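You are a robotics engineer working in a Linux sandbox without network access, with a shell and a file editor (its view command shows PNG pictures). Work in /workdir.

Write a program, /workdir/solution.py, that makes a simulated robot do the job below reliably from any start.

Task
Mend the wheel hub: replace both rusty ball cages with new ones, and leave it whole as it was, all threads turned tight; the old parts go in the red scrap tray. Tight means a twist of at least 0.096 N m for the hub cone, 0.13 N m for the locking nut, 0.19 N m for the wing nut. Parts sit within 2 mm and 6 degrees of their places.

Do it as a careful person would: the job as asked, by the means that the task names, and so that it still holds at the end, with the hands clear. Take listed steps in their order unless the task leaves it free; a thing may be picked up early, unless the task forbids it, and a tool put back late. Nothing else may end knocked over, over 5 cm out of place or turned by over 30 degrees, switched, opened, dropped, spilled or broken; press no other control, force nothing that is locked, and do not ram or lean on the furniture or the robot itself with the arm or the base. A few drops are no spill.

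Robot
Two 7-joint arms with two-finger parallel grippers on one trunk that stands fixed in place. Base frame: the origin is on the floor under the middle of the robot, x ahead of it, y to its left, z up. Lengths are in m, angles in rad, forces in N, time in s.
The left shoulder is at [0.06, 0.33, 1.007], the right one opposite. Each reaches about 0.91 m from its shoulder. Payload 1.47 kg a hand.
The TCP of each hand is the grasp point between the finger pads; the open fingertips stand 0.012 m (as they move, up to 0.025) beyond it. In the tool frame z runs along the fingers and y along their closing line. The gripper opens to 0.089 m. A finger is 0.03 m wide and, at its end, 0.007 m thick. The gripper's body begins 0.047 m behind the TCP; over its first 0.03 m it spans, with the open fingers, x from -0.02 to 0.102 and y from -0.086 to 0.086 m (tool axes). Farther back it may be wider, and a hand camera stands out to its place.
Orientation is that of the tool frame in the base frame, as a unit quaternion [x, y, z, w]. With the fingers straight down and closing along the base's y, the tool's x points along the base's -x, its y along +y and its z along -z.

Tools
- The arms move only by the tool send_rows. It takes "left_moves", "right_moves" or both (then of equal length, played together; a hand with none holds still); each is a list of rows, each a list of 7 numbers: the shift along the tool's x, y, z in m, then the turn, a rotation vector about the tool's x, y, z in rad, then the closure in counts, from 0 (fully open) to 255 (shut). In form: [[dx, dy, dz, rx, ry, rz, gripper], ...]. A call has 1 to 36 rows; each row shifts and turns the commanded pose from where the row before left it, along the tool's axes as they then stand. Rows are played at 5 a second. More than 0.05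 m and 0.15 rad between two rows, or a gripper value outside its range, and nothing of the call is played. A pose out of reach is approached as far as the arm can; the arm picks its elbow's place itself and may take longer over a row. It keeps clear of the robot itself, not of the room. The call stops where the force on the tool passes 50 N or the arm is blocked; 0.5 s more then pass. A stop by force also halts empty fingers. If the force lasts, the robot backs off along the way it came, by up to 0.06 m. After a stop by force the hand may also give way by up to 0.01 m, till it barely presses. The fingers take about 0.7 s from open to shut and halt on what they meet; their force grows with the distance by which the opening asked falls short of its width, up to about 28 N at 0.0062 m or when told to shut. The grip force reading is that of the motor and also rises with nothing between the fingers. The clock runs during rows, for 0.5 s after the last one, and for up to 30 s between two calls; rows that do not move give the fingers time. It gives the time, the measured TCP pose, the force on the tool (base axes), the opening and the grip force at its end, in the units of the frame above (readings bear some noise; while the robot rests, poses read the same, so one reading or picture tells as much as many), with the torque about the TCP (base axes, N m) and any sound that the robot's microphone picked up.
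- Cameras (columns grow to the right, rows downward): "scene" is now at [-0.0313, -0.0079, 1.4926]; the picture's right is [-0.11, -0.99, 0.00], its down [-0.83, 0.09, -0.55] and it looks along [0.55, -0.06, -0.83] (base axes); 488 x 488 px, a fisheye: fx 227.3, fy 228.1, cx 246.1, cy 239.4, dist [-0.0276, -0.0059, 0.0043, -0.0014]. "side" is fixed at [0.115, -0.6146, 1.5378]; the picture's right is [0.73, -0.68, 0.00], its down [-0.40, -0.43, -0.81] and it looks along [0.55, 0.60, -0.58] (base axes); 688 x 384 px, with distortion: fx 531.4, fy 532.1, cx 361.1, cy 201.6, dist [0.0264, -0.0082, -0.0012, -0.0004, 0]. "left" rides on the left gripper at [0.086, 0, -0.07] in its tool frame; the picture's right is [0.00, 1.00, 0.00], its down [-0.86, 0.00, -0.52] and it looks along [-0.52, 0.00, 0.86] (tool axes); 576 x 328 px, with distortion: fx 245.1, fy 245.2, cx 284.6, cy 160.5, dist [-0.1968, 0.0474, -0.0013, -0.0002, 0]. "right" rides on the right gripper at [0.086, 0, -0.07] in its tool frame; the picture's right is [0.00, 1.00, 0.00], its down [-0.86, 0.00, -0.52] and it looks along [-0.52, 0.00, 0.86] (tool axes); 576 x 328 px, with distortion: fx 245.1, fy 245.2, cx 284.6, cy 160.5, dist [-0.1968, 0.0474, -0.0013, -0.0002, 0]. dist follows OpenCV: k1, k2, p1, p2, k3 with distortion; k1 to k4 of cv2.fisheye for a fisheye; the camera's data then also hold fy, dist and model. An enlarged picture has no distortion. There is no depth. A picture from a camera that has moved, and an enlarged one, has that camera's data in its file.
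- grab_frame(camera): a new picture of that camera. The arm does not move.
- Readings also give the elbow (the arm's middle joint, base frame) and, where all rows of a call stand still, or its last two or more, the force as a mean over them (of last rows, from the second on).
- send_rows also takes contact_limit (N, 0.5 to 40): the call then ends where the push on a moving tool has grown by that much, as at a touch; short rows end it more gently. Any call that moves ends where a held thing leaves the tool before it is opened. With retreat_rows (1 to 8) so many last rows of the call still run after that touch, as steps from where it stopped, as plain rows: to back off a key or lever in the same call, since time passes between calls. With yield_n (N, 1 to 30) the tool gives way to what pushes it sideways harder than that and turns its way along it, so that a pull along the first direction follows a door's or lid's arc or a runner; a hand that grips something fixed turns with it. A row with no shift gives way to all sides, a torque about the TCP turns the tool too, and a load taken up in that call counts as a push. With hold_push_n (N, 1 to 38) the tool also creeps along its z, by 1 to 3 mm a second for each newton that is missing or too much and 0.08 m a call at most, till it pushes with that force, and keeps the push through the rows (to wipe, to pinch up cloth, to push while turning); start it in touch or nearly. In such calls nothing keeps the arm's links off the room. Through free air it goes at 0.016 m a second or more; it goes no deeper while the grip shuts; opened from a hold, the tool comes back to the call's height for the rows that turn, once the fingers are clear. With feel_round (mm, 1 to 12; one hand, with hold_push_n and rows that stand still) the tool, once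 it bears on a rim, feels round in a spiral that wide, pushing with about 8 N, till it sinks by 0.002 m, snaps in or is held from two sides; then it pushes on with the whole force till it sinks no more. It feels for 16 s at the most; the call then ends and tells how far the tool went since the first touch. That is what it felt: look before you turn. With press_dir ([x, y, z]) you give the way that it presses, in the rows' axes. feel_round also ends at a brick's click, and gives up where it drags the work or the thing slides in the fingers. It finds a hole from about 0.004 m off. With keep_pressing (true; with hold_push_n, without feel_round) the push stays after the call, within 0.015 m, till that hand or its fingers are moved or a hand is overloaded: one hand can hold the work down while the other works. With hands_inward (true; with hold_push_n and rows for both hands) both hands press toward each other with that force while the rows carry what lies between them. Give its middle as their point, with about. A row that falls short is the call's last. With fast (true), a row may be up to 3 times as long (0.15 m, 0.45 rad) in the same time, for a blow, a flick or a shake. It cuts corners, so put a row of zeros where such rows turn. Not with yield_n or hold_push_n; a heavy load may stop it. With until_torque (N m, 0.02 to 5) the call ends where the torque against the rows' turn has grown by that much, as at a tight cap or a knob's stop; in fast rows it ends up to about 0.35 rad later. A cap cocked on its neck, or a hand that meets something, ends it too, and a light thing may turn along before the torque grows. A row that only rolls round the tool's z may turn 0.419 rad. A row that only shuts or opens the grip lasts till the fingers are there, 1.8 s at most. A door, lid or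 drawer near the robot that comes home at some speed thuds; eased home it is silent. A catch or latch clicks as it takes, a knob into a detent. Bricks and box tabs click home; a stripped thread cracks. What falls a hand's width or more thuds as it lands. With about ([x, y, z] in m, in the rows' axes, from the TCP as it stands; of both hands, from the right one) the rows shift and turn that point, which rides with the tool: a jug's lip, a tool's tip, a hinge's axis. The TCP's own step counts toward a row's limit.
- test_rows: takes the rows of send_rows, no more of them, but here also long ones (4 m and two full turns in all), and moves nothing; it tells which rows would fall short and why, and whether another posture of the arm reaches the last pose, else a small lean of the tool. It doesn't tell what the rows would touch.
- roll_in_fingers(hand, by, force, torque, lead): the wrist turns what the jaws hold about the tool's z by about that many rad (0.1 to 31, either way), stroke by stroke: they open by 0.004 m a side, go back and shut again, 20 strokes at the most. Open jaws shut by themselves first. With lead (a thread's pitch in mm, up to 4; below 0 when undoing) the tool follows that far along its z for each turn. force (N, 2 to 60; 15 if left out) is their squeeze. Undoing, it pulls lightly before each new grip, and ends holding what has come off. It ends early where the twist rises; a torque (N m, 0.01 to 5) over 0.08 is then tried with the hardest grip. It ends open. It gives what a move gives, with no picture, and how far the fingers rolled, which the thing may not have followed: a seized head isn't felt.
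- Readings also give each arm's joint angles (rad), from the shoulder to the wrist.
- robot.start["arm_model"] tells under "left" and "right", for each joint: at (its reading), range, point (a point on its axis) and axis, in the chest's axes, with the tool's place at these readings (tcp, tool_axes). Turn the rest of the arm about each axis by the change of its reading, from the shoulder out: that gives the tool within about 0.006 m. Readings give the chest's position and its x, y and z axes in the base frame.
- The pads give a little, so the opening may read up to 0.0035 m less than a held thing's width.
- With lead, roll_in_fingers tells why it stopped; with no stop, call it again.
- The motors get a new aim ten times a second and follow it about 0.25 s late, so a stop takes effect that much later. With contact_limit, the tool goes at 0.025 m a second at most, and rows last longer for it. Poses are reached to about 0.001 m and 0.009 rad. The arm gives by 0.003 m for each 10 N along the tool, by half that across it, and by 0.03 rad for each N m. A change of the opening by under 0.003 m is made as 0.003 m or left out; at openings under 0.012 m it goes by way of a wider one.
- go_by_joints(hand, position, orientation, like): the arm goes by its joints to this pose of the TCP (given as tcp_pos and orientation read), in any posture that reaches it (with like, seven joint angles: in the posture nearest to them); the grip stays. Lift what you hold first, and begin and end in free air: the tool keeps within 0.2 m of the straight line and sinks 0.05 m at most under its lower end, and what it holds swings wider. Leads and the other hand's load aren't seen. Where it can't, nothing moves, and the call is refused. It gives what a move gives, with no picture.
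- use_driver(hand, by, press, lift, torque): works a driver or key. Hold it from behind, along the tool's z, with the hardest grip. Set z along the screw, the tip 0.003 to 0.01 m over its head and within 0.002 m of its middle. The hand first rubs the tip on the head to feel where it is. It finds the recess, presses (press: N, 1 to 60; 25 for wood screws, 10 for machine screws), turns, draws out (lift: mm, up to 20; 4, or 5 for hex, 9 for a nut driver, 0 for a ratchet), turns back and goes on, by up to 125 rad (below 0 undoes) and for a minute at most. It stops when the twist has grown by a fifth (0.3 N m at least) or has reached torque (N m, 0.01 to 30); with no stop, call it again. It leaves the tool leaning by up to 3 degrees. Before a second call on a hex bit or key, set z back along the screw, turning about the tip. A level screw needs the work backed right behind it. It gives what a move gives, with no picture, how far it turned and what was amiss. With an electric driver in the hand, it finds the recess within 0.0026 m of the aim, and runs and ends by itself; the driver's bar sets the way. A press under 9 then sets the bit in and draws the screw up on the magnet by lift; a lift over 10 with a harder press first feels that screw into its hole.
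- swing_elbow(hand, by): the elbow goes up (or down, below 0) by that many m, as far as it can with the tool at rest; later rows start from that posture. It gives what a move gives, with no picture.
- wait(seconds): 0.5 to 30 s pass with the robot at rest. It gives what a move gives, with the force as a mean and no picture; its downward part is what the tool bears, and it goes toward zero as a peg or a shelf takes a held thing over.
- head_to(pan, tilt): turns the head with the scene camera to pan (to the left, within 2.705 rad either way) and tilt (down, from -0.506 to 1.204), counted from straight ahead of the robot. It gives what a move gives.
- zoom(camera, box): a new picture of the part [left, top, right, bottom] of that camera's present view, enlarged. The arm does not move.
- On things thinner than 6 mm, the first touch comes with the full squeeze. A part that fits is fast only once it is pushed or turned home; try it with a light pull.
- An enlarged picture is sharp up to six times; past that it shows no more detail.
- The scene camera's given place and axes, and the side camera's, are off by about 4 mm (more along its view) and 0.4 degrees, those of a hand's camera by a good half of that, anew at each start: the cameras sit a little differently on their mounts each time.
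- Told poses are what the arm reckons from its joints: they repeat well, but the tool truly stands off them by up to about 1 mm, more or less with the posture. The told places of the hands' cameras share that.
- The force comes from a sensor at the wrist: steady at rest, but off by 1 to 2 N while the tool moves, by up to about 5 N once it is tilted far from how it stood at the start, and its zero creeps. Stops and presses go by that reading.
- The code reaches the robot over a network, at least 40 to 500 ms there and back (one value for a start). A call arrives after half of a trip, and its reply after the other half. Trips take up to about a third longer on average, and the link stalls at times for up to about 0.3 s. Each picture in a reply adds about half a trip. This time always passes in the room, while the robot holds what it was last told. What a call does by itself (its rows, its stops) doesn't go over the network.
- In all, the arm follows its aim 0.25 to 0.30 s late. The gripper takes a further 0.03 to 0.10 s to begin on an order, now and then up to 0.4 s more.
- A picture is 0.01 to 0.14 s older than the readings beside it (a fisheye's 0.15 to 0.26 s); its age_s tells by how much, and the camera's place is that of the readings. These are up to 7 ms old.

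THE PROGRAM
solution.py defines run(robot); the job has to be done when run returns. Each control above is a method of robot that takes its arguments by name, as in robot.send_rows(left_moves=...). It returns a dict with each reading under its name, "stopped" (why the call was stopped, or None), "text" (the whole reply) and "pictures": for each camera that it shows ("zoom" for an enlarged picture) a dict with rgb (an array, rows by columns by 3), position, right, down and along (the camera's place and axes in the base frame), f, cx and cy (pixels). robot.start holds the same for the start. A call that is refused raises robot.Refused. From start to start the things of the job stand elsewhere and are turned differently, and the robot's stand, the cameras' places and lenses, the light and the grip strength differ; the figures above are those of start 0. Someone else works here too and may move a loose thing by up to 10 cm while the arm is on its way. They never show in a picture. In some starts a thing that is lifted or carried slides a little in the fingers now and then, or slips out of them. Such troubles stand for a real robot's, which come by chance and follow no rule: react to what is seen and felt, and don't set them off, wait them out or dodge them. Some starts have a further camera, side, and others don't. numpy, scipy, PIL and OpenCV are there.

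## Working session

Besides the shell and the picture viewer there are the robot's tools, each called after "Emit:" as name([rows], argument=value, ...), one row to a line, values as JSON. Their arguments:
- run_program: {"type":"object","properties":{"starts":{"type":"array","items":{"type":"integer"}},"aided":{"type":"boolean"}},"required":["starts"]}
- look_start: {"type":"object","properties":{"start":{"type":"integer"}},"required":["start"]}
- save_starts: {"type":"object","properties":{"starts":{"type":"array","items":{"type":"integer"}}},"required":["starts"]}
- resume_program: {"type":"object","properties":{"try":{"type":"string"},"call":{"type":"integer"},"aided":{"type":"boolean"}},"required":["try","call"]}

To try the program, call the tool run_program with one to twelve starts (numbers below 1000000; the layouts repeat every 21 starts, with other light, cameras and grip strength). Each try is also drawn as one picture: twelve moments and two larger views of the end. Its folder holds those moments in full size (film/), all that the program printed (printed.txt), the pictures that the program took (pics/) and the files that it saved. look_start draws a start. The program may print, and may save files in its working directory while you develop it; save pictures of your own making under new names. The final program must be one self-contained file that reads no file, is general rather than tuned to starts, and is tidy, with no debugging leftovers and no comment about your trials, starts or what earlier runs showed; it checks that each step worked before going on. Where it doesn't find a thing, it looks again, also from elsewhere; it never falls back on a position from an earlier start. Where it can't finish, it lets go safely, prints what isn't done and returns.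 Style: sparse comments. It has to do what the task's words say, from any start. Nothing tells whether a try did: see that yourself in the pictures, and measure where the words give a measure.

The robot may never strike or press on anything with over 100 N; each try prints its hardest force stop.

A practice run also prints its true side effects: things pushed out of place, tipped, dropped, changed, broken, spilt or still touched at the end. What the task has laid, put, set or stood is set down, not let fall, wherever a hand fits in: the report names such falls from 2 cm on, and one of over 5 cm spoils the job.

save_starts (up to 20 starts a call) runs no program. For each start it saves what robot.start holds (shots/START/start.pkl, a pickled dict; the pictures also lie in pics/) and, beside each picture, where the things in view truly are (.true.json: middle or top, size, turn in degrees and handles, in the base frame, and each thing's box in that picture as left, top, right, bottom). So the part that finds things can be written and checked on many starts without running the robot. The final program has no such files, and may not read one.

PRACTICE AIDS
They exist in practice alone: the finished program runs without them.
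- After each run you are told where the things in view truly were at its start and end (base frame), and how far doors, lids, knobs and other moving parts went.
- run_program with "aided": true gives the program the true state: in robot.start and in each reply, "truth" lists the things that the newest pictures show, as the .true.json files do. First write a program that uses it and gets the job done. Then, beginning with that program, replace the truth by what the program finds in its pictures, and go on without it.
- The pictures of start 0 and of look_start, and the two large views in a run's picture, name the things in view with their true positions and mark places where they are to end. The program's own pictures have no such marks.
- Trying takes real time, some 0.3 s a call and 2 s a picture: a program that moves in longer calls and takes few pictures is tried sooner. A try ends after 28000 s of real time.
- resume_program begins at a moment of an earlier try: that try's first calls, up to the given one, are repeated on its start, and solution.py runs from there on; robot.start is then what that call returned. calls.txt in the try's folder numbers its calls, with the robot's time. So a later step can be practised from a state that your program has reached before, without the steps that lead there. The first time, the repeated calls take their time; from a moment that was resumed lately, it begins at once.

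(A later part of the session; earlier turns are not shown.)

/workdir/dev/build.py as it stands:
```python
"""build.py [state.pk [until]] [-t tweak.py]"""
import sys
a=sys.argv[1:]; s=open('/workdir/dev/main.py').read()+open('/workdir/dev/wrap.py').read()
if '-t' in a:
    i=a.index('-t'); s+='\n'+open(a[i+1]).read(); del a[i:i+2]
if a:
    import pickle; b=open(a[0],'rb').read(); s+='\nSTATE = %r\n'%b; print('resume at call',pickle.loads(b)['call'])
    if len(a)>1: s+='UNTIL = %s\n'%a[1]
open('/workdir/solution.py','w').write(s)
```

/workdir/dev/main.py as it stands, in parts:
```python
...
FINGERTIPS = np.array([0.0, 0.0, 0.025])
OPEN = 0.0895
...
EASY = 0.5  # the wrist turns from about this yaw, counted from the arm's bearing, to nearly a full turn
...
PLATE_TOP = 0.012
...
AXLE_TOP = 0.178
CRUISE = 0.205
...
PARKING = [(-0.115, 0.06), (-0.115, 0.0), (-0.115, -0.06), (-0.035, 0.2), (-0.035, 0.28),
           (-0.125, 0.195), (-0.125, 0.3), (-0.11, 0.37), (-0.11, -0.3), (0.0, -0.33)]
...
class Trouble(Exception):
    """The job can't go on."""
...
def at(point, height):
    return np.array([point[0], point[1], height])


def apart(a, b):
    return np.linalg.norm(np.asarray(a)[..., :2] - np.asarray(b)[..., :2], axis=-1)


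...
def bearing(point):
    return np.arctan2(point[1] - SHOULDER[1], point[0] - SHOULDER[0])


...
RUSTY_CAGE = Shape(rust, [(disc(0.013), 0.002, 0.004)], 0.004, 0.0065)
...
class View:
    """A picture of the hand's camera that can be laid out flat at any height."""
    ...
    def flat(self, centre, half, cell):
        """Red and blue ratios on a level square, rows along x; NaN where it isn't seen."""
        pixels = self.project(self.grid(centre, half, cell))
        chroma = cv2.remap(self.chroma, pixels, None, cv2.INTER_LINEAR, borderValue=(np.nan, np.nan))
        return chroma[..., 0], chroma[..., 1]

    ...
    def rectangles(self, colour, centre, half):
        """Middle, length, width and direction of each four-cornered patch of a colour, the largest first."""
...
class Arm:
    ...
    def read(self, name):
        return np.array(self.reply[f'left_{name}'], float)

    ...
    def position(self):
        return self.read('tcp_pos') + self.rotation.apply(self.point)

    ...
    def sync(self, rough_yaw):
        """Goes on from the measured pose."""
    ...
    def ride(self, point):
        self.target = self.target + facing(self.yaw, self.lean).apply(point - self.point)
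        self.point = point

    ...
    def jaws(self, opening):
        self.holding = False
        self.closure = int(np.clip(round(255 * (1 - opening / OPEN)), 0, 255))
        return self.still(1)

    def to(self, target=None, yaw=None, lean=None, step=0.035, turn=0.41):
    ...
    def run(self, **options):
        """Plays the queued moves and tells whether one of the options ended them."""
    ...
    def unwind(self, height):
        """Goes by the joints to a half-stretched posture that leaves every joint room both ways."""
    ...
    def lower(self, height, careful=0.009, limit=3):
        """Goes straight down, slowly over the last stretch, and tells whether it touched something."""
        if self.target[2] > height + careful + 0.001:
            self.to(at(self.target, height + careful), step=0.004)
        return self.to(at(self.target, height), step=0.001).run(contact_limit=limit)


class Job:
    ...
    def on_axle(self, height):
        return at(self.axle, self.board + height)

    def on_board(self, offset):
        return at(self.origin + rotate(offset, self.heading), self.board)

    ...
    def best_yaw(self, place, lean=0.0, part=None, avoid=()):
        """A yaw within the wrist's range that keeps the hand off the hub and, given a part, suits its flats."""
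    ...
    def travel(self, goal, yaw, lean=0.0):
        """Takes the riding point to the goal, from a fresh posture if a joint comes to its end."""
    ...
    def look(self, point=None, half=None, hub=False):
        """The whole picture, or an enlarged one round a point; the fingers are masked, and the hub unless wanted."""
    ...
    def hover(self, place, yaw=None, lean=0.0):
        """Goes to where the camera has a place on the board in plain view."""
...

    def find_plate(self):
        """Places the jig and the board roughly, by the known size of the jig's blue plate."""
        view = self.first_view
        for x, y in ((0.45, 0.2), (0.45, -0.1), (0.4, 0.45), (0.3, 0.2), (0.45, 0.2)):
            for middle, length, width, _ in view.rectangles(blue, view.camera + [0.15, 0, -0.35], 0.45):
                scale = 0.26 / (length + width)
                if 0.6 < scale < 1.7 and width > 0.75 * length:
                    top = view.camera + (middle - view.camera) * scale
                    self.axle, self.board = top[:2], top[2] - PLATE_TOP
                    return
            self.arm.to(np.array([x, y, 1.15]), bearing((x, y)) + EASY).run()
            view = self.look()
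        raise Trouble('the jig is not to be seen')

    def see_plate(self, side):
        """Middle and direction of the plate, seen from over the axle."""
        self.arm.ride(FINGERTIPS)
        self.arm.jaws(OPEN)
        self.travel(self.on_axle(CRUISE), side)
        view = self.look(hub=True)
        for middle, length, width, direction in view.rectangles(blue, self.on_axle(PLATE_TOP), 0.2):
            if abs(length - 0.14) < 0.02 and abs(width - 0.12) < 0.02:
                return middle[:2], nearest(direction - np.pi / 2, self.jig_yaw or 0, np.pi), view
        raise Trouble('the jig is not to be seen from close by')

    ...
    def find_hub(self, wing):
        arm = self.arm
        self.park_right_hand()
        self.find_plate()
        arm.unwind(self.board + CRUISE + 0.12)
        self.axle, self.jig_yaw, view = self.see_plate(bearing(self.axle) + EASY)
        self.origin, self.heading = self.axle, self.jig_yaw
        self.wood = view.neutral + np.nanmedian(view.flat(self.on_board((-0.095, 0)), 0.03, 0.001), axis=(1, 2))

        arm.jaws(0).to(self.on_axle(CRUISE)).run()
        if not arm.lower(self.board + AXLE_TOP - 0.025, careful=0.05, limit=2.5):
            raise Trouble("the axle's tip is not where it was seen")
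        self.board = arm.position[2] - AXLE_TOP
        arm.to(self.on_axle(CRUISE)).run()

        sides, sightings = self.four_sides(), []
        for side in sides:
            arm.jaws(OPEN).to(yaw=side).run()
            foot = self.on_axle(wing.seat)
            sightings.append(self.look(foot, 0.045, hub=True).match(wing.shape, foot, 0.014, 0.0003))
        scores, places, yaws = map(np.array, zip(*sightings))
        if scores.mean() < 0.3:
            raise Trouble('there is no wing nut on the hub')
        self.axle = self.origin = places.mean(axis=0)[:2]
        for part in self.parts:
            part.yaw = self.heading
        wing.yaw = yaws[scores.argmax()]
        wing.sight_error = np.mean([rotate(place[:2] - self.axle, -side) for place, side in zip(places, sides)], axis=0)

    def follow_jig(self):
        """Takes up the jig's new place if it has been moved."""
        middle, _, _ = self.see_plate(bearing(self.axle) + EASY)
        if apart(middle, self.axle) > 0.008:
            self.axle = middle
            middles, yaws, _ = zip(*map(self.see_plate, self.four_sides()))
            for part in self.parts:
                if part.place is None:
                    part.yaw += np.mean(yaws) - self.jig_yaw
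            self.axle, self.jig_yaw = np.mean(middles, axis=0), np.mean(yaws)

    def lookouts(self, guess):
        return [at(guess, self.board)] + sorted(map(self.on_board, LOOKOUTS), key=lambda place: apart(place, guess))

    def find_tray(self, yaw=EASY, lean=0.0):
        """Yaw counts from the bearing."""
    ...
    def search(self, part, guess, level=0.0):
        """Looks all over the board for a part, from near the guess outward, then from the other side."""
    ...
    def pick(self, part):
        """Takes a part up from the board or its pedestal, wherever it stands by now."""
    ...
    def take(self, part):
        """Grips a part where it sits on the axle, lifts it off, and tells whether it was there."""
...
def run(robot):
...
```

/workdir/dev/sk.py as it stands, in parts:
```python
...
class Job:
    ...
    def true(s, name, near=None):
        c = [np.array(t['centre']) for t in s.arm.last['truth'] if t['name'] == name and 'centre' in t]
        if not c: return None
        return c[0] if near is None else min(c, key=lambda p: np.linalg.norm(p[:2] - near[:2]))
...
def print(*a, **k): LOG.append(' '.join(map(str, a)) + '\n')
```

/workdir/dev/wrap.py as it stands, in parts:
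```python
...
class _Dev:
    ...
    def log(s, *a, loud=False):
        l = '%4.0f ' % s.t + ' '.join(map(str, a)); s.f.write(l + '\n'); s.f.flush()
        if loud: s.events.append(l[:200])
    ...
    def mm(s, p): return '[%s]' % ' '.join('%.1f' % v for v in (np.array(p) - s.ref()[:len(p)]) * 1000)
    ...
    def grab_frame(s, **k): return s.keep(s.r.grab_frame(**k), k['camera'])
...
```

```bash
cd /workdir && ls runs/028_start43/pics | head -8; cat dev/pk.py; cat dev/t4.py | head -40; ls shots
```

```text
000_left.json
000_left.png
000_right.json
000_right.png
000_scene.json
000_scene.png
000_side.json
000_side.png
import sys, pickle, cv2, numpy as np, glob
def pm(files, out, n=3, gamma=0.7, scale=1):
    ims=[]
    for f in files:
        im=pickle.load(open(f,'rb'))['rgb'][:,:,::-1]
        im=np.clip((im/255.)**gamma*255,0,255).astype(np.uint8)
        if scale!=1: im=cv2.resize(im,None,fx=scale,fy=scale,interpolation=cv2.INTER_AREA if scale<1 else cv2.INTER_CUBIC)
        cv2.putText(im,f.split('start')[-1][:-4],(4,16),0,0.5,(0,255,255),1); ims.append(im)
    H=max(i.shape[0] for i in ims); W=max(i.shape[1] for i in ims)
    ims=[cv2.copyMakeBorder(i,0,H-i.shape[0],0,W-i.shape[1],0) for i in ims]
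    while len(ims)%n: ims.append(np.zeros_like(ims[0]))
    cv2.imwrite(out,np.vstack([np.hstack(ims[i:i+n]) for i in range(0,len(ims),n)]))
if __name__=='__main__':
    pm(sys.argv[3:],'/tmp/v/m.png',int(sys.argv[1]),scale=float(sys.argv[2]))
import sys,glob,pickle,re; sys.path.insert(0,'dev')
from main import *
for d in sorted(glob.glob('runs/020_*')):
    fs=sorted(glob.glob(d+'/p*cal*.pkl')); out=[]
    p=pickle.load(open(sorted(glob.glob(d+'/p*start.pkl'))[0],'rb')); h=[np.array(t['centre']) for t in p['truth'] if t['name']=='hub shell'][0]
    for f in fs:
        p=pickle.load(open(f,'rb')); v=View(p)
        for m,l,w,a in v.rectangles(blue,at(h,0.771),0.15):
            out.append([*(m-h)[:2]*1000,l*1000,w*1000,np.degrees(nearest(a,np.pi/2,np.pi))]); break
    out=np.array(out); hub=[l for l in open(d+'/log.txt') if l.startswith('hub')][0].split(']')[0]
    print(d[9:],len(out),out.mean(0).round(1),out[:,2:].T.round(0).tolist(),hub)
0
1
10
11
12
13
14
15
16
17
18
19
2
3
4
5
6
7
8
9
```

Emit:
save_starts(starts=[43,54,55,56,57,58,59,60,61,62,63,64,65,66,67,68,69,70,71,72])

```text
shots/43: start.pkl, pics/000_scene.true.json, pics/000_right.true.json, pics/000_left.true.json, pics/000_side.true.json
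shots/54: start.pkl, pics/000_scene.true.json, pics/000_right.true.json, pics/000_left.true.json, pics/000_side.true.json
shots/55: start.pkl, pics/000_scene.true.json, pics/000_right.true.json, pics/000_left.true.json, pics/000_side.true.json
shots/56: start.pkl, pics/000_scene.true.json, pics/000_right.true.json, pics/000_left.true.json, pics/000_side.true.json
shots/57: start.pkl, pics/000_scene.true.json, pics/000_right.true.json, pics/000_left.true.json, pics/000_side.true.json
shots/58: start.pkl, pics/000_scene.true.json, pics/000_right.true.json, pics/000_left.true.json, pics/000_side.true.json
shots/59: start.pkl, pics/000_scene.true.json, pics/000_right.true.json, pics/000_left.true.json, pics/000_side.true.json
shots/60: start.pkl, pics/000_scene.true.json, pics/000_right.true.json, pics/000_left.true.json, pics/000_side.true.json
shots/61: start.pkl, pics/000_scene.true.json, pics/000_right.true.json, pics/000_left.true.json, pics/000_side.true.json
shots/62: start.pkl, pics/000_scene.true.json, pics/000_right.true.json, pics/000_left.true.json, pics/000_side.true.json
shots/63: start.pkl, pics/000_scene.true.json, pics/000_right.true.json, pics/000_left.true.json, pics/000_side.true.json
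shots/64: start.pkl, pics/000_scene.true.json, pics/000_right.true.json, pics/000_left.true.json, pics/000_side.true.json
shots/65: start.pkl, pics/000_scene.true.json, pics/000_right.true.json, pics/000_left.true.json, pics/000_side.true.json
shots/66: start.pkl, pics/000_scene.true.json, pics/000_right.true.json, pics/000_left.true.json, pics/000_side.true.json
shots/67: start.pkl, pics/000_scene.true.json, pics/000_right.true.json, pics/000_left.true.json, pics/000_side.true.json
shots/68: start.pkl, pics/000_scene.true.json, pics/000_right.true.json, pics/000_left.true.json, pics/000_side.true.json
shots/69: start.pkl, pics/000_scene.true.json, pics/000_right.true.json, pics/000_left.true.json, pics/000_side.true.json
shots/70: start.pkl, pics/000_scene.true.json, pics/000_right.true.json, pics/000_left.true.json, pics/000_side.true.json
shots/71: start.pkl, pics/000_scene.true.json, pics/000_right.true.json, pics/000_left.true.json, pics/000_side.true.json
shots/72: start.pkl, pics/000_scene.true.json, pics/000_right.true.json, pics/000_left.true.json, pics/000_side.true.json
```

```bash
cd /workdir && cat > dev/t5.py <<'EOF'
import sys,glob,pickle,json; sys.path.insert(0,'dev')
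from main import *
for d in sorted(glob.glob('shots/*'),key=lambda s:int(s.split('/')[1])):
    st=pickle.load(open(d+'/start.pkl','rb')); view=View(st['pictures']['left'])
    T=json.load(open(d+'/pics/000_scene.true.json')); T=T if isinstance(T,list) else T.get('things',T)
    h=[t for t in T if t['name'] in('hub shell','wing nut')]
    h=np.array(h[0].get('centre',h[0].get('middle'))) if h else np.zeros(3)
    out='none'
    for middle, length, width, _ in view.rectangles(blue, view.camera + [0.15, 0, -0.35], 0.45):
        scale = 0.26 / (length + width)
        if 0.6 < scale < 1.7 and width > 0.75 * length:
            top = view.camera + (middle - view.camera) * scale
            out='%s  l,w %.0f %.0f'%(((top-at(h,0.771))*1000).round(0),length*scale*1000,width*scale*1000); break
    print(d[6:],out,end=' | ')
print()
import re
for d in sorted(glob.glob('runs/02[678]_*')):
    p=pickle.load(open(d+'/p000.pkl','rb')); v=View(p); b=p['board']
    for m,l,w,a in v.rectangles(blue,at(p['axle'],b+PLATE_TOP),0.2):
        sc=0.26/(l+w); top=v.camera+(m-v.camera)*sc
        fin=float(re.search(r'STEP 1 .*\] (\S+)',open(d+'/log.txt').read()).group(1))
        print(d[5:],'rough %.0f refined %.0f touch %.1f'%((b-0.759)*1000,(top[2]-0.771)*1000,(fin-0.759)*1000),'l,w %.0f %.0f'%(l*sc*1000,w*sc*1000)); break
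EOF
python dev/t5.py; python - <<'EOF'
import cv2,pickle,numpy as np
a=cv2.imread('/workdir/runs/028_start43/pics/000_left.png'); b=pickle.load(open('/workdir/runs/028_start43/p000.pkl','rb'))['rgb'][:,:,::-1]
cv2.imwrite('/tmp/v/m.png',np.hstack([a,b]))
EOF
```

```text
0 [ 3. -3. -5.]  l,w 138 122 | 1 [ 6.  2. -7.]  l,w 136 124 | 2 [0. 3. 0.]  l,w 138 122 | 3 [ 6. -4. -9.]  l,w 137 123 | 4 [ 2.  0. -8.]  l,w 137 123 | 5 [  4.  -2. -14.]  l,w 136 124 | 6 [-8.  3.  7.]  l,w 136 124 | 7 [-2. -2. -6.]  l,w 136 124 | 8 [ 5. -3. -7.]  l,w 137 123 | 9 [-4.  0. -2.]  l,w 138 122 | 10 [-1. -0. -5.]  l,w 135 125 | 11 [ 6. -0. -5.]  l,w 137 123 | 12 [-8.  4.  7.]  l,w 136 124 | 13 [-6. -2.  7.]  l,w 136 124 | 14 [-3. -0.  3.]  l,w 136 124 | 15 [-1.  0. -0.]  l,w 137 123 | 16 [-3.  1.  0.]  l,w 137 123 | 17 [-11.   3.   7.]  l,w 137 123 | 18 [-5. -1.  5.]  l,w 136 124 | 19 [-2.  1.  0.]  l,w 136 124 | 43 [ 20.  -8. -33.]  l,w 131 129 | 54 [-4. -0.  6.]  l,w 136 124 | 55 [-1. -2. -3.]  l,w 138 122 | 56 [-3. -0. -2.]  l,w 136 124 | 57 [-6. -3.  1.]  l,w 137 123 | 58 [ 6.  2. -7.]  l,w 136 124 | 59 [  1.   1. -13.]  l,w 138 122 | 60 [-2. -7. -0.]  l,w 137 123 | 61 [-5. -3. -0.]  l,w 136 124 | 62 [-3. -1.  2.]  l,w 136 124 | 63 [-7. -1. -2.]  l,w 136 124 | 64 [-2. -2. -2.]  l,w 137 123 | 65 [-0.  1. -6.]  l,w 136 124 | 66 [-2.  4. -5.]  l,w 136 124 | 67 [-5. -7.  0.]  l,w 137 123 | 68 [  5.  -2. -12.]  l,w 137 123 | 69 [  4.   4. -11.]  l,w 137 123 | 70 [-4. -1.  1.]  l,w 137 123 | 71 [-1. -5. -4.]  l,w 138 122 | 72 [-3. -0. -3.]  l,w 138 122 | 
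026_start1 rough -7 refined -5 touch -0.8 l,w 139 121
026_start11 rough -5 refined 0 touch -1.1 l,w 139 121
026_start12 rough 7 refined 5 touch -0.6 l,w 139 121
026_start16 rough 0 refined 1 touch -1.5 l,w 139 121
026_start17 rough 7 refined 1 touch -1.5 l,w 140 120
026_start2 rough 0 refined -1 touch -0.5 l,w 139 121
027_start21 rough -8 refined -2 touch -1.0 l,w 140 120
027_start22 rough -17 refined 8 touch -0.6 l,w 140 120
027_start26 rough -9 refined -1 touch 0.1 l,w 139 121
027_start27 rough 5 refined -1 touch -1.0 l,w 140 120
027_start28 rough -0 refined -2 touch -1.1 l,w 139 121
027_start29 rough 4 refined 3 touch -0.4 l,w 139 121
027_start31 rough -3 refined -5 touch -0.9 l,w 139 121
027_start34 rough -11 refined -5 touch -0.7 l,w 140 120
027_start35 rough 2 refined 2 touch -0.6 l,w 139 121
027_start41 rough -1 refined -1 touch -1.3 l,w 139 121
028_start42 rough -7 refined -2 touch -0.6 l,w 139 121
028_start43 rough -33 refined -2 touch -4.4 l,w 140 120
028_start44 rough 2 refined 2 touch -1.1 l,w 139 121
028_start45 rough -1 refined 2 touch -0.5 l,w 139 121
028_start46 rough 1 refined 1 touch -0.4 l,w 139 121
028_start47 rough -3 refined -2 touch -0.7 l,w 139 121
028_start48 rough 3 refined 1 touch -0.0 l,w 139 121
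028_start49 rough -5 refined -1 touch -0.5 l,w 139 121
028_start50 rough -1 refined 2 touch -1.0 l,w 139 121
028_start51 rough 0 refined 3 touch -0.5 l,w 139 121
028_start52 rough -10 refined -4 touch -0.7 l,w 139 121
028_start53 rough -6 refined -5 touch -1.1 l,w 139 121
```

View /tmp/v/m.png

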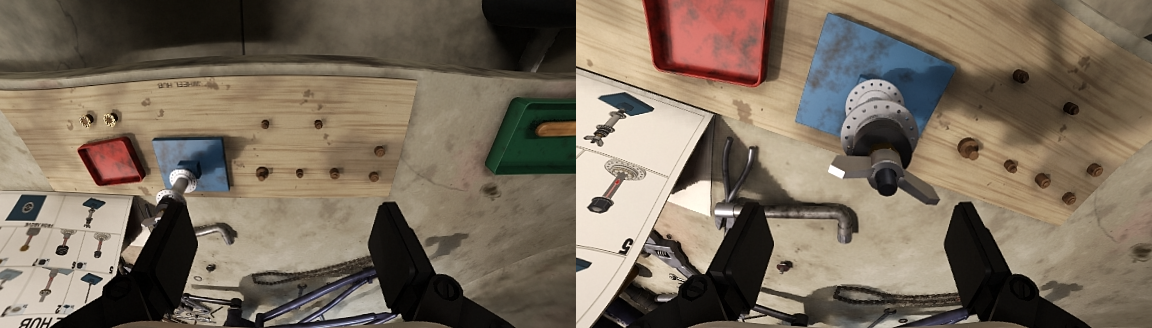

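```bash
cd /workdir && python - <<'EOF'
p='dev/main.py'; s=open(p).read()
a=s.index('    def find_plate(self):'); b=s.index('    def see_plate(self, side):')
s=s[:a]+'''    def gauge_plate(self, view, guess, half):
        """Places the jig and the board by the known size of the jig's blue plate, if the view shows it."""
        for middle, length, width, _ in view.rectangles(blue, guess, half):
            scale = 0.26 / (length + width)
            if 0.6 < scale < 1.7 and width > 0.75 * length:
                top = view.camera + (middle - view.camera) * scale
                self.axle, self.board = top[:2], top[2] - PLATE_TOP
                return True
        return False

    def find_plate(self):
        view = self.first_view
        for x, y in ((0.45, 0.2), (0.45, -0.1), (0.4, 0.45), (0.3, 0.2), (0.45, 0.2)):
            if self.gauge_plate(view, view.camera + [0.15, 0, -0.35], 0.45):
                return
            self.arm.to(np.array([x, y, 1.15]), bearing((x, y)) + EASY).run()
            view = self.look()
        raise Trouble('the jig is not to be seen')

    def touch_axle(self):
        """Comes closer look by look, then takes the board's height from a touch on the axle's tip."""
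        arm = self.arm
        arm.ride(FINGERTIPS)
        for side in bearing(self.axle) + EASY + np.arange(3):
            for height in (CRUISE + 0.07, CRUISE + 0.02):
                arm.jaws(OPEN)
                self.travel(self.on_axle(height), side)
                self.gauge_plate(self.look(hub=True), self.on_axle(PLATE_TOP), 0.25)
            arm.jaws(0).to(self.on_axle(CRUISE + 0.02)).run()
            touched = arm.lower(self.board + AXLE_TOP - 0.02, careful=0.04, limit=2.5)
            board = arm.position[2] - AXLE_TOP
            arm.to(self.on_axle(CRUISE + 0.02)).run()
            if touched and abs(board - self.board) < 0.015:
                self.board = board
                return
        raise Trouble("the axle's tip is not where it was seen")

'''+s[b:]
s=s.replace('''        arm.unwind(self.board + CRUISE + 0.12)
        self.axle, self.jig_yaw, view = self.see_plate(bearing(self.axle) + EASY)
        self.origin, self.heading = self.axle, self.jig_yaw
        self.wood = view.neutral + np.nanmedian(view.flat(self.on_board((-0.095, 0)), 0.03, 0.001), axis=(1, 2))

        arm.jaws(0).to(self.on_axle(CRUISE)).run()
        if not arm.lower(self.board + AXLE_TOP - 0.025, careful=0.05, limit=2.5):
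            raise Trouble("the axle's tip is not where it was seen")
        self.board = arm.position[2] - AXLE_TOP
        arm.to(self.on_axle(CRUISE)).run()

''','''        arm.unwind(self.board + CRUISE + 0.12)
        self.touch_axle()
        self.axle, self.jig_yaw, view = self.see_plate(bearing(self.axle) + EASY)
        self.origin, self.heading = self.axle, self.jig_yaw
        self.wood = view.neutral + np.nanmedian(view.flat(self.on_board((-0.095, 0)), 0.03, 0.001), axis=(1, 2))

''')
s=s.replace('''        if part.place is None:
            if self.take(part):
                return
            self.follow_jig()
            if self.take(part):
                return
            self.search(part, self.axle)
''','''        if part.place is None:
            for _ in range(4):
                if self.take(part):
                    return
                self.follow_jig()
            self.search(part, self.axle)
''')
open(p,'w').write(s)
EOF
cat > dev/tw_drop.py <<'EOF'
def TWEAK(dev):
    """Drops each part somewhere along its way, and notes how it lands."""
    rng = np.random.default_rng(int(abs(dev.start['left_tcp_pos'][0]) * 1e4 + dev.start['pictures']['left']['rgb'].sum() % 9973)); dev.SAVE = False
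    out = []
    def things():
        T = []
        for cam in ('scene',):
            T += [t for t in dev.r.grab_frame(camera=cam).get('truth', []) if 'centre' in t]
        return T
    def drop(self, part, goal, yaw, lean):
        arm = self.arm
        tn = 'rusty ball cage' if 'rusty' in part.name else 'new ball cage' if 'new' in part.name else part.name
        height = self.board + CRUISE
        arm.to(at(arm.target, height)).run()
        big = abs(yaw - arm.yaw) > 0.8
        if big: arm.to(at(goal, height), arm.yaw + bearing(goal) - bearing(arm.target), 0.0).to(yaw=yaw)
        arm.to(at(goal, height), yaw, lean).to(at(goal, goal[2] + 0.06))
        n = len(arm.path); k = int(rng.integers(0, n)); c = int(round(255 * (1 - (part.width + 0.003) / OPEN)))
        where = arm.path[k][0] + arm.path[k][1].apply(arm.point)
        arm.path = [(a, b, c if i >= k else cc, d) for i, (a, b, cc, d) in enumerate(arm.path)][:k + 3]
        yaw_end = arm.path[-1][3]
        arm.holding = False; self.held = None
        arm.run(); arm.sync(yaw_end); dev.r.wait(seconds=2)
        arm.to(at(arm.target, height)).run()
        self.hover(at(where, self.board))
        T = [t for t in dev.r.grab_frame(camera='left').get('truth', []) if 'centre' in t] + things()
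        old = dev.__dict__.setdefault('known', [])
        c = [t for t in T if t['name'] == tn and all(np.linalg.norm(np.array(t['centre']) - o) > 0.003 for o in old) and ('cage' not in tn or abs(t['centre'][2] - 0.774) > 0.0006 or t['tilt'] > 2)]
        if c:
            t = min(c, key=lambda t: t['centre'][2] + apart(t['centre'], where)); old.append(np.array(t['centre']))
            out.append('DROP %s from %s to %s tilt %s' % (part.name, dev.mm(where), dev.mm(t['centre']), t['tilt']))
        else: out.append('DROP %s from %s unseen' % (part.name, dev.mm(where)))
        dev.log(out[-1])
    def strip(self, part):
        if not self.take(part): dev.log('DROP not taken', part.name); return
        if part.shape is RUSTY_CAGE:
            yaw, lean = (np.pi, -np.radians(50)) if self.arm.lean < 0 else (0.3, np.radians(22)); spot = self.tray[0]
            drop(self, part, spot, bearing(spot) + yaw, lean)
        else:
            i = dev.__dict__.setdefault('i', 0); dev.i += 1; spot = self.on_board(PARKING[i])
            drop(self, part, spot, self.best_yaw(spot, self.arm.lean), self.arm.lean)
    def fit(self, part):
        if 'new' in part.name:
            self.pick(part); self.arm.to(at(self.arm.target, self.board + CRUISE)).run(); drop(self, part, self.on_axle(CRUISE - 0.06), bearing(self.axle) + EASY, self.arm.lean)
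    Job.strip = strip; Job.fit = fit
EOF
python dev/build.py -t dev/tw_drop.py
```

```text
(no output)
```

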